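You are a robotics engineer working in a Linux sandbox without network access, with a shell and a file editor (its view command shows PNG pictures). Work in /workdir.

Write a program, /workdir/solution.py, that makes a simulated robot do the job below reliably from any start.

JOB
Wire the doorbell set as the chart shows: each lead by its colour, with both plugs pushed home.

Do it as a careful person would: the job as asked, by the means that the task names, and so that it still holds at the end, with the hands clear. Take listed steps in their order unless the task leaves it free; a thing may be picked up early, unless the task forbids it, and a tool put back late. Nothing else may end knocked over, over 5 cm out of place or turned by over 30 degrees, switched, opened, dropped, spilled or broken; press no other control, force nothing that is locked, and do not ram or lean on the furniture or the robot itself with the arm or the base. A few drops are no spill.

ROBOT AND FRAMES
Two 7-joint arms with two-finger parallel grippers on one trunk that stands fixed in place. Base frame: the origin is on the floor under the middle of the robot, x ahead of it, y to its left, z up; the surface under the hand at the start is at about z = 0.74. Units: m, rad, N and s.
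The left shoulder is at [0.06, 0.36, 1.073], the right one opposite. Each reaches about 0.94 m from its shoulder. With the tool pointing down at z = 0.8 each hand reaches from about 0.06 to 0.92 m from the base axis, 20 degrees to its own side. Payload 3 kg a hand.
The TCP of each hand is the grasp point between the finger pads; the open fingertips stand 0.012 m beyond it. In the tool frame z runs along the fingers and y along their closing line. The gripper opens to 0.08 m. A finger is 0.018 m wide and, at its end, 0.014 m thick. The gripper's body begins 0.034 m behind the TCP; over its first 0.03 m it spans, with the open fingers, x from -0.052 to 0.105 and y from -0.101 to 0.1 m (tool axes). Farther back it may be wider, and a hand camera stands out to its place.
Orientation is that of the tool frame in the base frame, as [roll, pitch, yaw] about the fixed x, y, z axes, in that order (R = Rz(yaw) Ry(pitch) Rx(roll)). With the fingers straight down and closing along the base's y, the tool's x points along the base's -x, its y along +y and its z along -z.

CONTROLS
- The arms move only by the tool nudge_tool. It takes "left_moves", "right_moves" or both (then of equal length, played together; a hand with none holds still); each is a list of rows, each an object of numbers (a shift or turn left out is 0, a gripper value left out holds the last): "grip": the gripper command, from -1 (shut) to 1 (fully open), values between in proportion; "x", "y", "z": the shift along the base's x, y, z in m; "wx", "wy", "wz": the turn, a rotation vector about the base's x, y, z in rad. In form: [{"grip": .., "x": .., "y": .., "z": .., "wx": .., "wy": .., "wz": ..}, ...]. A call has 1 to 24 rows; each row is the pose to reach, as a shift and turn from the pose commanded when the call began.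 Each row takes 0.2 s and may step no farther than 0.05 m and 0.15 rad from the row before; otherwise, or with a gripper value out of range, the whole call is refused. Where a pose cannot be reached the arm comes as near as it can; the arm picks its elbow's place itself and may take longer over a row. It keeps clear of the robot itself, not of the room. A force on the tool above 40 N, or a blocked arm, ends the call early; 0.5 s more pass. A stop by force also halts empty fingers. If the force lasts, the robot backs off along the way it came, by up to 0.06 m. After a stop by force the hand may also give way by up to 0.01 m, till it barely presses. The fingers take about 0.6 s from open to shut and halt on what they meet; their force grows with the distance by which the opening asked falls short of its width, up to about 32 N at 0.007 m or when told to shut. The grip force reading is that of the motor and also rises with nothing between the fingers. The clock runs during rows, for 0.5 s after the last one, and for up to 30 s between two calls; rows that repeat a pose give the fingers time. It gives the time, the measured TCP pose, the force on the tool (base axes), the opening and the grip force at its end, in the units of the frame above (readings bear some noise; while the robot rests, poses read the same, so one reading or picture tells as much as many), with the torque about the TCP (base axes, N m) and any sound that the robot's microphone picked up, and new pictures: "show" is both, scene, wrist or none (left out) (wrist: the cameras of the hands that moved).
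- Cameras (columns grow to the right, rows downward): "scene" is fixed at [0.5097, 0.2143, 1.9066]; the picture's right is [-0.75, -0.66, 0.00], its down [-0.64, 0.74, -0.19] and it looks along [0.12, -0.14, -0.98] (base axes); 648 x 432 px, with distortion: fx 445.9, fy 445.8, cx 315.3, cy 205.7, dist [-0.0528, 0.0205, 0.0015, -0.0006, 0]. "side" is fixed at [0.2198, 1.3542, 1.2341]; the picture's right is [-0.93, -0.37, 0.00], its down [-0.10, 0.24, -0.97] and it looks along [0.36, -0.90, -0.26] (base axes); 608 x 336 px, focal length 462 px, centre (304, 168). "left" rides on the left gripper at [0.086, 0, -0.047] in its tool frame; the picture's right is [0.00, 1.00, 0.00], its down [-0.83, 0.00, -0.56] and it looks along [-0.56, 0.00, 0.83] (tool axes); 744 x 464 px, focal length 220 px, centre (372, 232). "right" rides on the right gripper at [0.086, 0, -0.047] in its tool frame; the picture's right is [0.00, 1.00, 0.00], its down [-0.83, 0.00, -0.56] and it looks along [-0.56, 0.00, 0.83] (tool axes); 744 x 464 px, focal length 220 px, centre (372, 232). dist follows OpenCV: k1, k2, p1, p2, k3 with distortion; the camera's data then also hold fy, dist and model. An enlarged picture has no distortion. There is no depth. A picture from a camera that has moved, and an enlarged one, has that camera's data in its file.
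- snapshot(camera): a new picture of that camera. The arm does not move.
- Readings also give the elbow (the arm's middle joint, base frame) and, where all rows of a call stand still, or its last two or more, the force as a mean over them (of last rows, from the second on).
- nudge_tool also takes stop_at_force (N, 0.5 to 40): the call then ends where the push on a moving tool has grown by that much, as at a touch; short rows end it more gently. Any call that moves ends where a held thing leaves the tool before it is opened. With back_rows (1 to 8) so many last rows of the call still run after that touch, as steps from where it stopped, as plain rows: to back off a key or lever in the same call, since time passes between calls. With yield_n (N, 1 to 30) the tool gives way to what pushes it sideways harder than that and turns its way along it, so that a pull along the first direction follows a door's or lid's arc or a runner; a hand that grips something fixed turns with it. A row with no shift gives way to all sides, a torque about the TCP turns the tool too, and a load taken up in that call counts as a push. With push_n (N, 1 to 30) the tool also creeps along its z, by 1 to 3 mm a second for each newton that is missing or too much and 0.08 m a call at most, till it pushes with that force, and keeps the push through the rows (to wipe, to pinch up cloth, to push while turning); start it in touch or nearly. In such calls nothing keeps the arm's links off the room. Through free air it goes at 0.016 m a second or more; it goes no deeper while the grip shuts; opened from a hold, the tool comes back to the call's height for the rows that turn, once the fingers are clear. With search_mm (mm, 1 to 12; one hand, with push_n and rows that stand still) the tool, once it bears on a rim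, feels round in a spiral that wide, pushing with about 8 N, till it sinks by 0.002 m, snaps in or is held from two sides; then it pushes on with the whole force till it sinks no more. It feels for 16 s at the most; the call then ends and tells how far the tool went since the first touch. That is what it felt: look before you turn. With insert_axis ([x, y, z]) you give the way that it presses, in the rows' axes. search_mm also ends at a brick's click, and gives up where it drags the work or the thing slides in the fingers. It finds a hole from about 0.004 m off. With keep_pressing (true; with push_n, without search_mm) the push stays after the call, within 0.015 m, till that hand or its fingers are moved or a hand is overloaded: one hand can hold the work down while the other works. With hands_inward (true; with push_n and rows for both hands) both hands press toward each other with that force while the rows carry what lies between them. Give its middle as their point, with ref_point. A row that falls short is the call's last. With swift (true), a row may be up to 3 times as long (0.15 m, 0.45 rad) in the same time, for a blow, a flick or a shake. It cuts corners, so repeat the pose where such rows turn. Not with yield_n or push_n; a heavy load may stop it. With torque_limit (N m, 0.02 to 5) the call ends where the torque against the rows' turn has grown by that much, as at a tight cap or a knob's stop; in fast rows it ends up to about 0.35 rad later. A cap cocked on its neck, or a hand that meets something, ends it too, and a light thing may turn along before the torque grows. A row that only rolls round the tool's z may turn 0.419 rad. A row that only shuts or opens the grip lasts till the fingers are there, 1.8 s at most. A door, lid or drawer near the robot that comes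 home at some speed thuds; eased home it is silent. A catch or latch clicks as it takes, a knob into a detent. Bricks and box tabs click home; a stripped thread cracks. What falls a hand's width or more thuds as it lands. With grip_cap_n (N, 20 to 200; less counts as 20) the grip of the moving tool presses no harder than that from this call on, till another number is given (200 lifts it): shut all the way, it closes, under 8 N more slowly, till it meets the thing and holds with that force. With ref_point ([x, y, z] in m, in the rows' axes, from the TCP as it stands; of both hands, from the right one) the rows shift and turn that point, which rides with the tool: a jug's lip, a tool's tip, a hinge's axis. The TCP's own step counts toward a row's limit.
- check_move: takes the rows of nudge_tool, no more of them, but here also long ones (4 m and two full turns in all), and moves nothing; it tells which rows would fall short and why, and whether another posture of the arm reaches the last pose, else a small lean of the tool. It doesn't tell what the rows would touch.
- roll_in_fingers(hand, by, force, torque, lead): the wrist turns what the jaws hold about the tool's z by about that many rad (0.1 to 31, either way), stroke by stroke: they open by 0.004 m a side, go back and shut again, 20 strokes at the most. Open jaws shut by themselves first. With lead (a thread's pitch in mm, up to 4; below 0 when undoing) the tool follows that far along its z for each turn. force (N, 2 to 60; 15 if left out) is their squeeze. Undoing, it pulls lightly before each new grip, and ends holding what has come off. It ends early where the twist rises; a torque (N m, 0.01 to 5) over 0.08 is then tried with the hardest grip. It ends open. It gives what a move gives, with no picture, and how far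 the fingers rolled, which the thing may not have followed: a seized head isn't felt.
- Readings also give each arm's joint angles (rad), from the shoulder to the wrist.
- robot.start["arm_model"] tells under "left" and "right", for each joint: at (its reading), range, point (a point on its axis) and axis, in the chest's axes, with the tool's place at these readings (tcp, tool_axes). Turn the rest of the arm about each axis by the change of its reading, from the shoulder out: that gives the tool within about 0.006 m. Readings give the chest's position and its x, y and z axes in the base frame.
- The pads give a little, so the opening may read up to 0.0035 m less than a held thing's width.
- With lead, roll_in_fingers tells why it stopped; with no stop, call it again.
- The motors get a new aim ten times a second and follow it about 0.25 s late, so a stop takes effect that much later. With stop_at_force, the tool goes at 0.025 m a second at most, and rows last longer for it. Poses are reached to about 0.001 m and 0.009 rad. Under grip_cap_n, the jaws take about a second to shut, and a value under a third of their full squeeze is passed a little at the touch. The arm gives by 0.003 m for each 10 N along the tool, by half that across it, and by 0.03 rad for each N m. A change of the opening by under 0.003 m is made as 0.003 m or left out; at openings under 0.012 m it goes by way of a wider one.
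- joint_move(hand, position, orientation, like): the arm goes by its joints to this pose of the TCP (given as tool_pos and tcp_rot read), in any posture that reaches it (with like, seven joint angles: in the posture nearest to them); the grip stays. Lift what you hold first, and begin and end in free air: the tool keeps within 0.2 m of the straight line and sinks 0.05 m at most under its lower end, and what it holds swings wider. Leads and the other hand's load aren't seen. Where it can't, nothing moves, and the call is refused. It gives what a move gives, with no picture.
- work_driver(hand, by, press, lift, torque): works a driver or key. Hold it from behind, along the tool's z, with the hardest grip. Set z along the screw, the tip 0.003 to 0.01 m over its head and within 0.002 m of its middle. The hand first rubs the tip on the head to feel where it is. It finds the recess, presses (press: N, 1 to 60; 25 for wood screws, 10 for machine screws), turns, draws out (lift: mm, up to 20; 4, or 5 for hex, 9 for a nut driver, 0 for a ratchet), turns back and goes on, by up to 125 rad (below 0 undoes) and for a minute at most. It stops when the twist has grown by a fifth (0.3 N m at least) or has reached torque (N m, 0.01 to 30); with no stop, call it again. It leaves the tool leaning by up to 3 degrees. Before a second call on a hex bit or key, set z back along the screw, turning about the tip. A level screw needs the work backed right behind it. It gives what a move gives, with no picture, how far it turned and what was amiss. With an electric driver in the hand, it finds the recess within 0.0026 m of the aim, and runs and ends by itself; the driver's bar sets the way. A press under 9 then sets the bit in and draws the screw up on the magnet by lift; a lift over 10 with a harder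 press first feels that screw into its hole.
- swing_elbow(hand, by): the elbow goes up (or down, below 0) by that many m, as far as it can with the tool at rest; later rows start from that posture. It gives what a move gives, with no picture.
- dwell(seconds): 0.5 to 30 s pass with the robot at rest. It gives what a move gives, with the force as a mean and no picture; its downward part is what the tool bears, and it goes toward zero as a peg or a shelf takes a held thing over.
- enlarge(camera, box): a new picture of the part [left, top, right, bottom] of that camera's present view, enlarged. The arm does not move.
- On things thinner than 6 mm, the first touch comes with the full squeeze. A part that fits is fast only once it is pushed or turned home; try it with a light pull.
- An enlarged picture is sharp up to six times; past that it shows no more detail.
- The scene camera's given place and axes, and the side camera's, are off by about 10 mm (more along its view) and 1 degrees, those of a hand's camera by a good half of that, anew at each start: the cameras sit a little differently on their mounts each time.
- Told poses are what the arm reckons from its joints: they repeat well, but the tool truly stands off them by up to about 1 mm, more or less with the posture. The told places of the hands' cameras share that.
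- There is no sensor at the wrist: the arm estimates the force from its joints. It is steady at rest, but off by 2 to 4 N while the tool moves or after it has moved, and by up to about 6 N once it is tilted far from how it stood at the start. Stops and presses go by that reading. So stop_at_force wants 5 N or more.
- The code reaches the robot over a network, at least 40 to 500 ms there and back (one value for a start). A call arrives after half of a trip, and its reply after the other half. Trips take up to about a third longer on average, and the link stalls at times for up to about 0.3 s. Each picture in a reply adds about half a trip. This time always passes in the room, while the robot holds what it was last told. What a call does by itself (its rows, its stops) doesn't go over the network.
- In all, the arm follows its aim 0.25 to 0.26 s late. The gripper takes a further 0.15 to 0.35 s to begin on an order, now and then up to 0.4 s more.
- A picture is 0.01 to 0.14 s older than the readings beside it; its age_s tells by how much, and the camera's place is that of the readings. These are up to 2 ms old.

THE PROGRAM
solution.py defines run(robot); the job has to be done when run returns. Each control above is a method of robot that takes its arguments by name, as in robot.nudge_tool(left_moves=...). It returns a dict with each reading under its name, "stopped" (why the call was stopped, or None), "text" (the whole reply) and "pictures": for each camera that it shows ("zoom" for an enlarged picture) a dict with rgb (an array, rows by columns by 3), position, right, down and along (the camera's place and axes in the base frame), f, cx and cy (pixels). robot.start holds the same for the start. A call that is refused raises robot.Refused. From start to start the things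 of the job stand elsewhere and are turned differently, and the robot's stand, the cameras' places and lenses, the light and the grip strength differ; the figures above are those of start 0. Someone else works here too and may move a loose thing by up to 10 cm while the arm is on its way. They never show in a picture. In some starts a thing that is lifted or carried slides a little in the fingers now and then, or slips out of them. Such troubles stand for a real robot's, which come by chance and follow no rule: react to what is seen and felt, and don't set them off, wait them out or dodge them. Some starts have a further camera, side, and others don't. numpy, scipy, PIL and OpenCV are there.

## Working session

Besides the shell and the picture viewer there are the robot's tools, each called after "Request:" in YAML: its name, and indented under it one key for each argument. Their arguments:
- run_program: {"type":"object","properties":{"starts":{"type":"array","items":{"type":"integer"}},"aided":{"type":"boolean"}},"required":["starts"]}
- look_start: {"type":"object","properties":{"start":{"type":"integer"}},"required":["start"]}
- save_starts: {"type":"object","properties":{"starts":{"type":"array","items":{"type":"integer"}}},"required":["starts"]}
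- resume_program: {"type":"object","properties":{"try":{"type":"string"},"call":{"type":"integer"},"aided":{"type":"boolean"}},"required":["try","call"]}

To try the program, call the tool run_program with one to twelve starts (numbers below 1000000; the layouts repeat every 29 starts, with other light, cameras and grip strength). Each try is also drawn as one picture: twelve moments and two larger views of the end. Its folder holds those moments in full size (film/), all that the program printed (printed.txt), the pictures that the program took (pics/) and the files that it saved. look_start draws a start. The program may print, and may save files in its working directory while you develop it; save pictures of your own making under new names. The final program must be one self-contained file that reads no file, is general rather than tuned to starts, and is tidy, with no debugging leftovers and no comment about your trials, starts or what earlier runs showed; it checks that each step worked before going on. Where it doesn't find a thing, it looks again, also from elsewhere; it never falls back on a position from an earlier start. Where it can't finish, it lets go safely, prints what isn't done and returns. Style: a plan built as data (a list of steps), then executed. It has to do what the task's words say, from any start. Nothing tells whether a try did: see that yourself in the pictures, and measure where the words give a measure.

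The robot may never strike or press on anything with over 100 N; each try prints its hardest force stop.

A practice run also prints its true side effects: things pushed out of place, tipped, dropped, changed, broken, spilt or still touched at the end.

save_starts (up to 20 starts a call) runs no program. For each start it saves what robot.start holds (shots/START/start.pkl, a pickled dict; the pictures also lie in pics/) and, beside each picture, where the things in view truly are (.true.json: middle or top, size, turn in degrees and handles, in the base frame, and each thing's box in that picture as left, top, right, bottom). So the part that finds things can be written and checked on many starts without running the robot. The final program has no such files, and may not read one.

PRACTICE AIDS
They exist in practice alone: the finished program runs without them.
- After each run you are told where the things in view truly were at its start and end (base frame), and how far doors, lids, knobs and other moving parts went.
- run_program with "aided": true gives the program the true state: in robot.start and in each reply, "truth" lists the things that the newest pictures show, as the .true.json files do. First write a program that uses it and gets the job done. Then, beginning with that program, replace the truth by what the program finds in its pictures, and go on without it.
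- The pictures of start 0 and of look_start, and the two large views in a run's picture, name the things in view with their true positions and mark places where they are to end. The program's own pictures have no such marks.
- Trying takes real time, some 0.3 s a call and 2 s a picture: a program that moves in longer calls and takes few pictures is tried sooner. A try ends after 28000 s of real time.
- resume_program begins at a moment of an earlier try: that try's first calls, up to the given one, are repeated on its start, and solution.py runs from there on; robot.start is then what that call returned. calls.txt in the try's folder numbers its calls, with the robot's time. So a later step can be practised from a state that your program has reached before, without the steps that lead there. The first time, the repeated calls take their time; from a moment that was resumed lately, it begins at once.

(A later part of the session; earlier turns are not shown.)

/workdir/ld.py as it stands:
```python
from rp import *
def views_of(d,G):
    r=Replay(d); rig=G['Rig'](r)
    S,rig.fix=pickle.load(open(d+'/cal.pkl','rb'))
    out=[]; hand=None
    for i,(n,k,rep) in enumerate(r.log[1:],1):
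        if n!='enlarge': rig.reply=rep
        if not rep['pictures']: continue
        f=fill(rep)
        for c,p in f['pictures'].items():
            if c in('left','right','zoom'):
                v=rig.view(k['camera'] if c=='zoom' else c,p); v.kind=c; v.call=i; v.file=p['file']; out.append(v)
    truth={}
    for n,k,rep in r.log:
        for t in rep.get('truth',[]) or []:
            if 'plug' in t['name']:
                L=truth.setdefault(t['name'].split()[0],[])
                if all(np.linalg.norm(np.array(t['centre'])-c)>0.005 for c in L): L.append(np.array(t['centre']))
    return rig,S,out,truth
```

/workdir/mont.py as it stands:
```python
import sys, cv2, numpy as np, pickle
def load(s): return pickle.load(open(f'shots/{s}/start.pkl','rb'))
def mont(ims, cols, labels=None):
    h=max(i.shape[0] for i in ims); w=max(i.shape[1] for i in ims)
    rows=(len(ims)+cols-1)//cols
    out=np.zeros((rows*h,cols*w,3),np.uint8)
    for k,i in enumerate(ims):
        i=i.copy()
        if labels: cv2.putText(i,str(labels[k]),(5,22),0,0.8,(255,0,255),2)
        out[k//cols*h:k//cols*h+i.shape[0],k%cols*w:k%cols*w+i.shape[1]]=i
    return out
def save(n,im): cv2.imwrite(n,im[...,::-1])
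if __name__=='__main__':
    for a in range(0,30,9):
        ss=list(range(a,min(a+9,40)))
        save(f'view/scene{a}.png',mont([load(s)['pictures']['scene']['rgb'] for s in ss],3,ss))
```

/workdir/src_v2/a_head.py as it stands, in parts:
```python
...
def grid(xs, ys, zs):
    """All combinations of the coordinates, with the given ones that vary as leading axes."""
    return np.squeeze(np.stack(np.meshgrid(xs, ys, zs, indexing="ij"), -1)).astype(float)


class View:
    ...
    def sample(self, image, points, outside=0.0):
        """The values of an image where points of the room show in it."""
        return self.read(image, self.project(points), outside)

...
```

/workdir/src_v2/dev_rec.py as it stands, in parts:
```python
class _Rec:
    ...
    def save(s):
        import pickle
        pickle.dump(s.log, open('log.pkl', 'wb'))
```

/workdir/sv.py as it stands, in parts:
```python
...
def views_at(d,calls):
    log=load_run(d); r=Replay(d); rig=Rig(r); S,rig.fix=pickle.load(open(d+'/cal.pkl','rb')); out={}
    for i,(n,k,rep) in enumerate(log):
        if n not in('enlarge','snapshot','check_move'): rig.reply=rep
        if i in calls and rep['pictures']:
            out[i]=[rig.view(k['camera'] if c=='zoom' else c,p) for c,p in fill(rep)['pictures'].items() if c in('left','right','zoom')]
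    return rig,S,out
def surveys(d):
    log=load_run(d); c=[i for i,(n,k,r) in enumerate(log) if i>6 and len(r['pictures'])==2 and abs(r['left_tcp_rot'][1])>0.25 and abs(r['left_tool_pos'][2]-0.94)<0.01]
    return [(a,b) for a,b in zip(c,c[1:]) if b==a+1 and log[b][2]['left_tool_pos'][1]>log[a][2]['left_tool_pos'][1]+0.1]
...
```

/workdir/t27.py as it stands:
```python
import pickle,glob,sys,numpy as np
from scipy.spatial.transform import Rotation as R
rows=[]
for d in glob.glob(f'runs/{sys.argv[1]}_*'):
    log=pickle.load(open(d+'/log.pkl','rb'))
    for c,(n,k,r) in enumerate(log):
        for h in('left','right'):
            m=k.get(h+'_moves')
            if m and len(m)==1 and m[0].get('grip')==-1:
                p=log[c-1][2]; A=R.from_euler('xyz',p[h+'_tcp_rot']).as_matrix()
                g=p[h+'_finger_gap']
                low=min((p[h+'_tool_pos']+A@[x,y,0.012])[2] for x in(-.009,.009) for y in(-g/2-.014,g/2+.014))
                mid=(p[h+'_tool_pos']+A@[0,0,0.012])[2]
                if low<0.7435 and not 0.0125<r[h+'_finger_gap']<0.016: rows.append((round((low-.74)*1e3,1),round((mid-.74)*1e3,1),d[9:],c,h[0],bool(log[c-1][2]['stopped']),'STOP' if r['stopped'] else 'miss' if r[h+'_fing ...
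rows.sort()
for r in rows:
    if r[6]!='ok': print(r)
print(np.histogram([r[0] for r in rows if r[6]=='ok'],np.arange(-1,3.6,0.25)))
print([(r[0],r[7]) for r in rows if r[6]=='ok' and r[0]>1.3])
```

View /workdir/view/a.png

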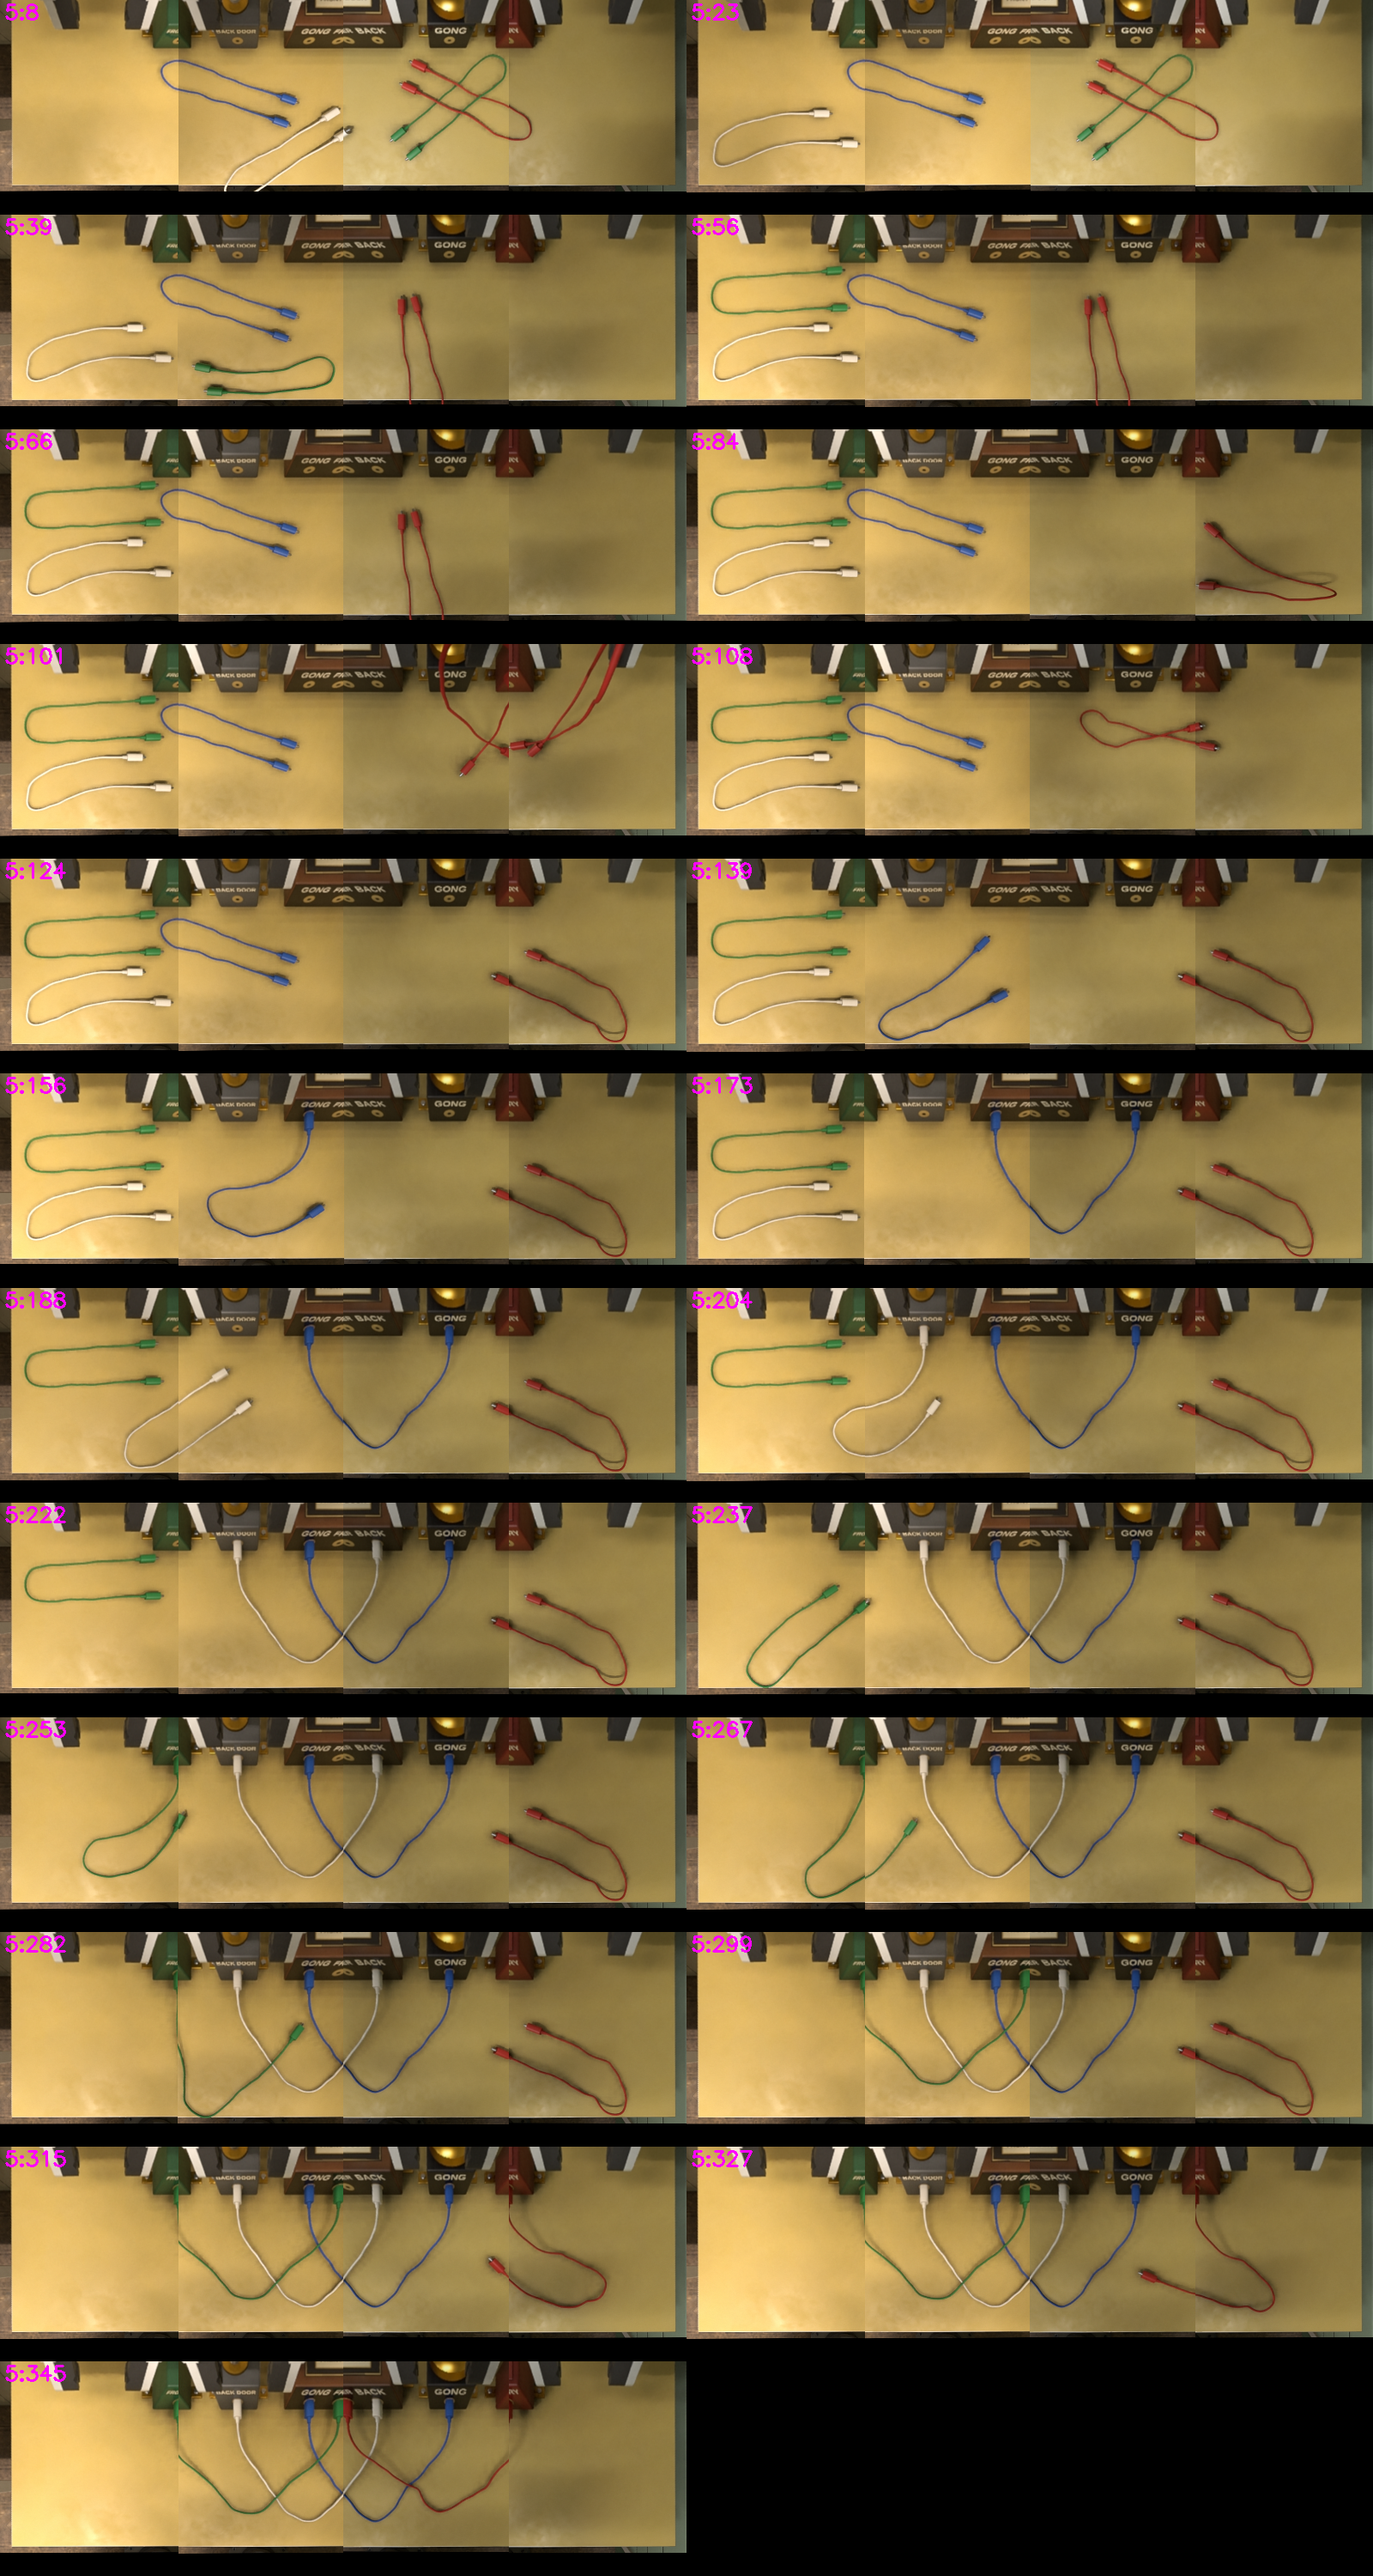

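```bash
cd /workdir && cat > t28.py <<'E'
from sv import *
ims=[];labs=[]
for d in ['011_start1','011_start4','011_start5','011_start7','011_start8','011_start27','011_start11','011_start23']:
    d='runs/'+d; a,b=surveys(d)[0]
    rig,S,out=views_at(d,[a,b])
    X=S[:,0].mean();Y=S[:,1].mean();res=0.0011
    P=grid(np.arange(X+0.02,X-0.31,-res),np.arange(Y+0.48,Y-0.48,-res),0.745)
    vs=out[a]
    A=np.array([v.sample(v.rgb,P) for v in vs]); dist=np.array([np.abs(P[...,1]-v.origin[1]) for v in vs])
    ims.append(np.take_along_axis(A,np.argmin(dist,0)[None,...,None],0)[0].astype('u1')); labs.append(d[-7:])
save('view/a.png',mont(ims,2,labs))
E
python t28.py
```

```text
(no output)
```

View /workdir/view/a.png

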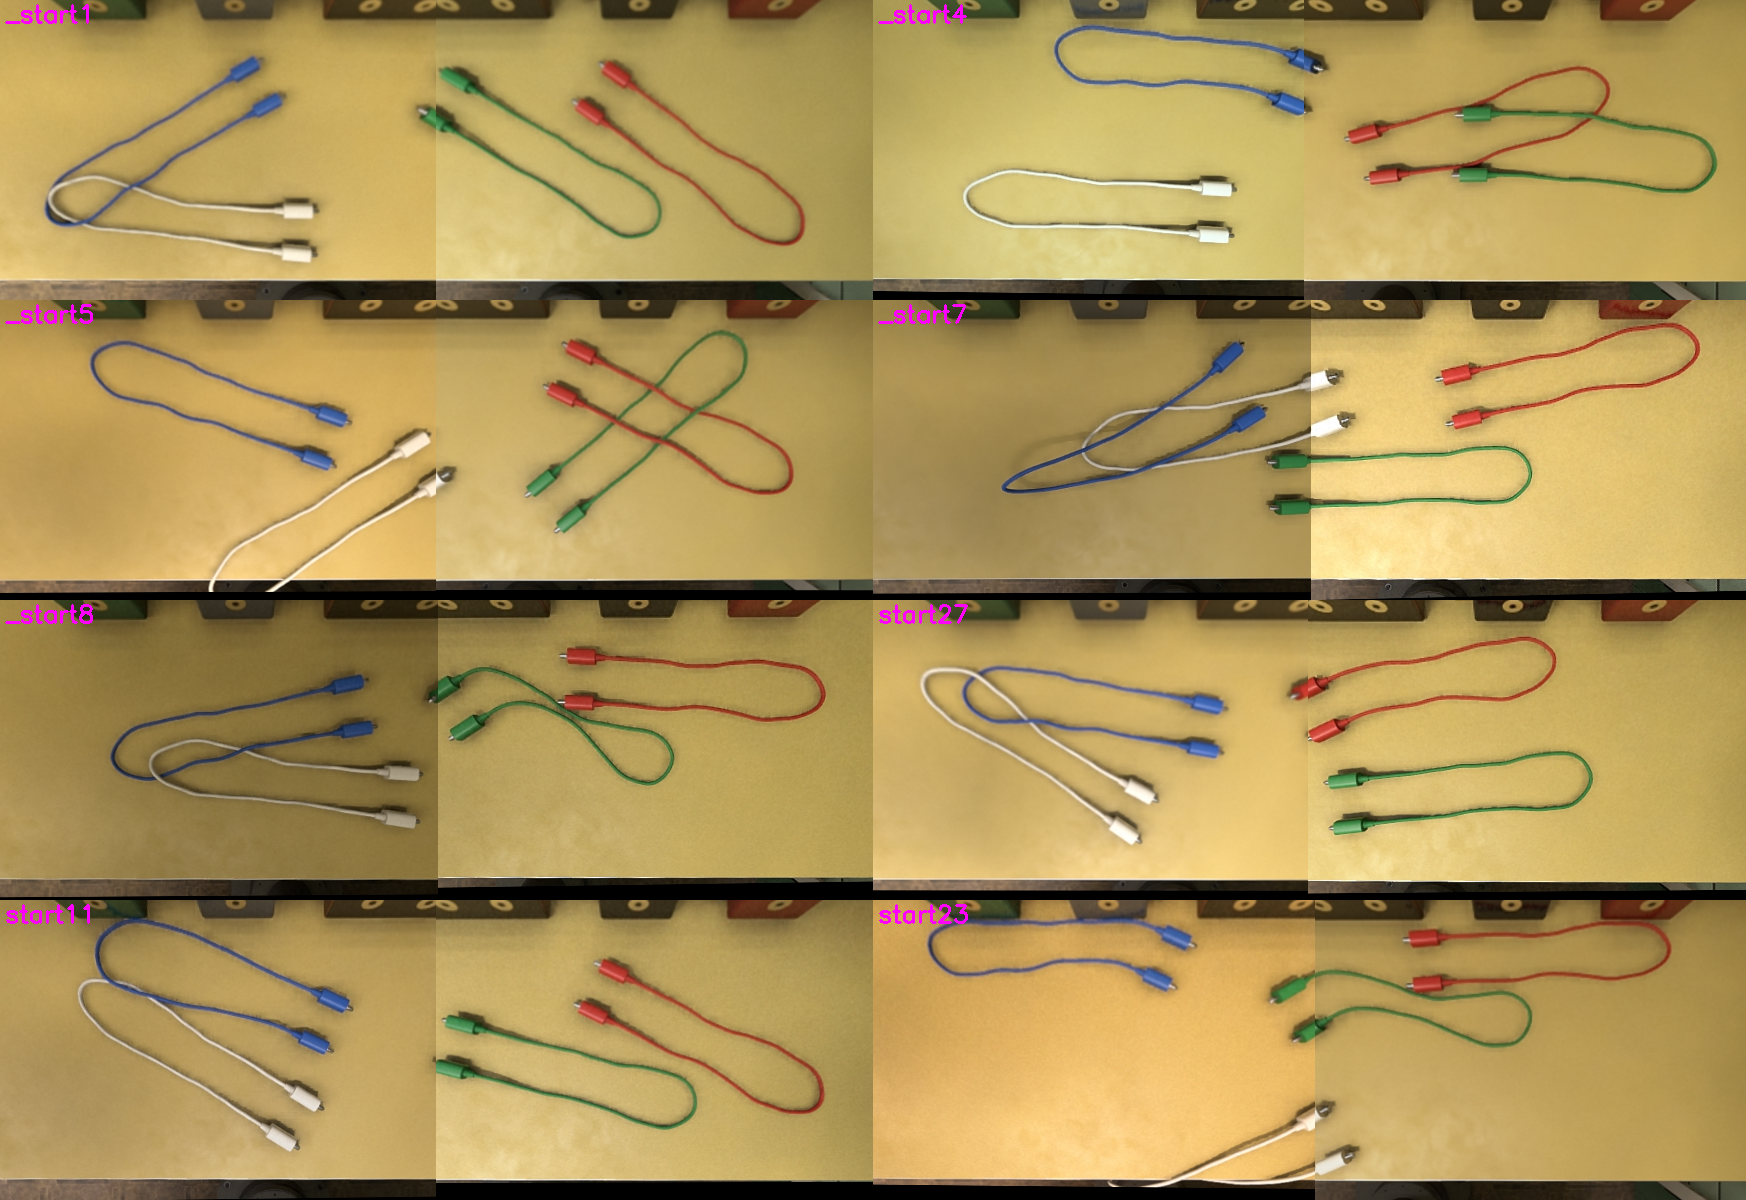

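```bash
cd /workdir && grep -h 'push' runs/011_start{20,3,8}/dev.txt | cut -c1-150 | sed 's/heard: //g'; python t27.py 011 | tail -50 | cut -c1-170
```

```text
[110] push True [] [-2.4 -0.3 -2.4  1.7 -9. ] [-1.6, 1.2, -1.0]
[129] push True ['snap'] [ 2.2  0.1  0.2  1.7 -7. ] [-3.6, 0.2, -0.3]
[158] push True ['snap'] [ 2.6 -1.2  0.1  5.2 -8. ] [-1.9, 0.6, 0.7]
[190] push True ['snap'] [ 1.8 -0.8 -0.2 -5.7  0. ] [1.4, -1.7, -1.0]
[207] push True ['snap'] [ 2.2 -0.8 -1.1  4.  -4. ] [1.1, -0.9, 1.2]
[284] push True ['snap'] [ 1.4 -1.  -0.6 -3.7 -5. ] [-3.1, -0.5, 2.5]
[301] push True ['snap'] [ 1.9 -0.9 -0.2 -3.2 -6. ] [-3.0, -0.7, 1.2]
[318] push True ['snap'] [ 2.2  0.6 -0.9 -5.5  0. ] [-2.4, 0.4, -0.9]
[360] push True ['snap'] [ 2.4  0.7  0.  -7.  -6. ] [-4.3, 0.4, 0.0]
[165] push True [] [-7.1 -0.5 -1.   1.  -6. ] [-1.8, -0.7, 0.6]
[199] push True ['snap'] [ -0.   -0.7  -0.1   2.1 -11. ] [-5.4, 1.1, 1.0]
[228] push True ['snap'] [  0.1  -1.2   0.1  -2.  -11. ] [-6.4, -3.4, 2.4]
[277] push True ['snap'] [  4.   -0.8   0.3   2.1 -11. ] [-0.4, 0.0, 1.4]
[294] push True ['snap'] [-0.7 -0.9 -0.4  3.5 -7. ] [-3.8, -1.4, 3.3]
[374] push True ['snap'] [ 2.3 -0.3  0.5 -6.8 -5. ] [-2.2, 0.2, 2.4]
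[391] push False ['snap'] [ 4.5 -0.4 -0.7  0.3 -5. ] [-17.5, 3.3, 4.4]
[408] push True ['snap'] [-0.3 -0.4 -1.1 -0.1  0. ] [1.0, -0.2, -1.5]
[435] push True ['snap'] [ 0.5 -0.9 -0.9 -0.4 -2. ] [-1.1, 0.2, -1.8]
[112] push True ['snap'] [-0.8 -0.3 -0.9 -2.5 -6. ] [-0.9, 0.3, -0.8]
[145] push True ['snap'] [ -1.3  -0.5  -0.3  -3.1 -12. ] [-5.8, -0.7, -0.9]
[177] push True ['snap'] [-0.2 -0.7 -0.9  3.5 -9. ] [-1.4, 0.8, -0.1]
[207] push True ['snap'] [ -2.    0.1  -0.2  -1.7 -11. ] [-2.8, 1.2, 0.5]
[306] push True ['snap'] [  0.2   1.   -0.3  -0.2 -11. ] [-3.5, 1.3, -1.4]
[323] push True ['snap'] [ 0.3 -0.  -0.3 -5.2 -7. ] [-2.7, 0.5, -0.7]
[340] push True ['snap'] [-0.9 -1.  -0.4 -1.1 -9. ] [-5.3, -0.6, -0.5]
[392] push True ['snap'] [-0.2 -0.  -0.4  2.2 -6. ] [-3.1, -0.8, 0.4]
(np.float64(-0.7), np.float64(-0.5), 'start3', 14, 'l', False, 'miss', 0.0, 0.8)
(np.float64(-0.0), np.float64(0.1), 'start8', 350, 'r', False, 'STOP', 0.0043, 2.5)
(np.float64(0.1), np.float64(0.2), 'start23', 45, 'l', False, 'STOP', 0.0027, 3.1)
(np.float64(0.2), np.float64(0.3), 'start1', 217, 'l', False, 'STOP', 0.0042, 0.8)
(np.float64(0.2), np.float64(0.3), 'start20', 77, 'l', False, 'STOP', 0.01, 3.9)
(np.float64(0.2), np.float64(0.3), 'start20', 253, 'l', False, 'STOP', 0.011, 3.0)
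(np.float64(0.3), np.float64(0.3), 'start27', 246, 'l', False, 'STOP', 0.004, 3.4)
(np.float64(0.3), np.float64(0.3), 'start3', 418, 'r', False, 'STOP', 0.0027, 3.3)
(np.float64(0.3), np.float64(0.4), 'start1', 193, 'l', False, 'STOP', 0.0061, 2.2)
(np.float64(0.3), np.float64(0.4), 'start4', 14, 'l', False, 'STOP', 0.005, 3.1)
(np.float64(0.4), np.float64(0.4), 'start27', 261, 'l', True, 'miss', 0.0, 0.4)
(np.float64(0.4), np.float64(0.5), 'start27', 14, 'l', False, 'STOP', 0.0186, 2.9)
(np.float64(0.4), np.float64(0.6), 'start27', 301, 'l', False, 'miss', 0.0, 5.6)
(np.float64(0.4), np.float64(0.7), 'start17', 29, 'l', False, 'STOP', 0.0182, 4.6)
(np.float64(0.4), np.float64(2.1), 'start7', 387, 'l', False, 'miss', 0.0, 0.3)
(np.float64(0.7), np.float64(0.8), 'start4', 214, 'l', False, 'STOP', 0.0042, 5.5)
(np.float64(1.4), np.float64(1.5), 'start11', 167, 'l', False, 'miss', 0.0, 0.9)
(np.float64(1.7), np.float64(1.7), 'start11', 178, 'l', False, 'miss', 0.0, 0.4)
(array([ 0,  0,  2,  6, 19, 28, 39, 11, 12,  4,  0,  1,  0,  1,  0,  0,  0,
        0]), array([-1.  , -0.75, -0.5 , -0.25,  0.  ,  0.25,  0.5 ,  0.75,  1.  ,
        1.25,  1.5 ,  1.75,  2.  ,  2.25,  2.5 ,  2.75,  3.  ,  3.25,
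        3.5 ]))
[(np.float64(1.8), 0.002), (np.float64(2.4), 0.0033)]
```

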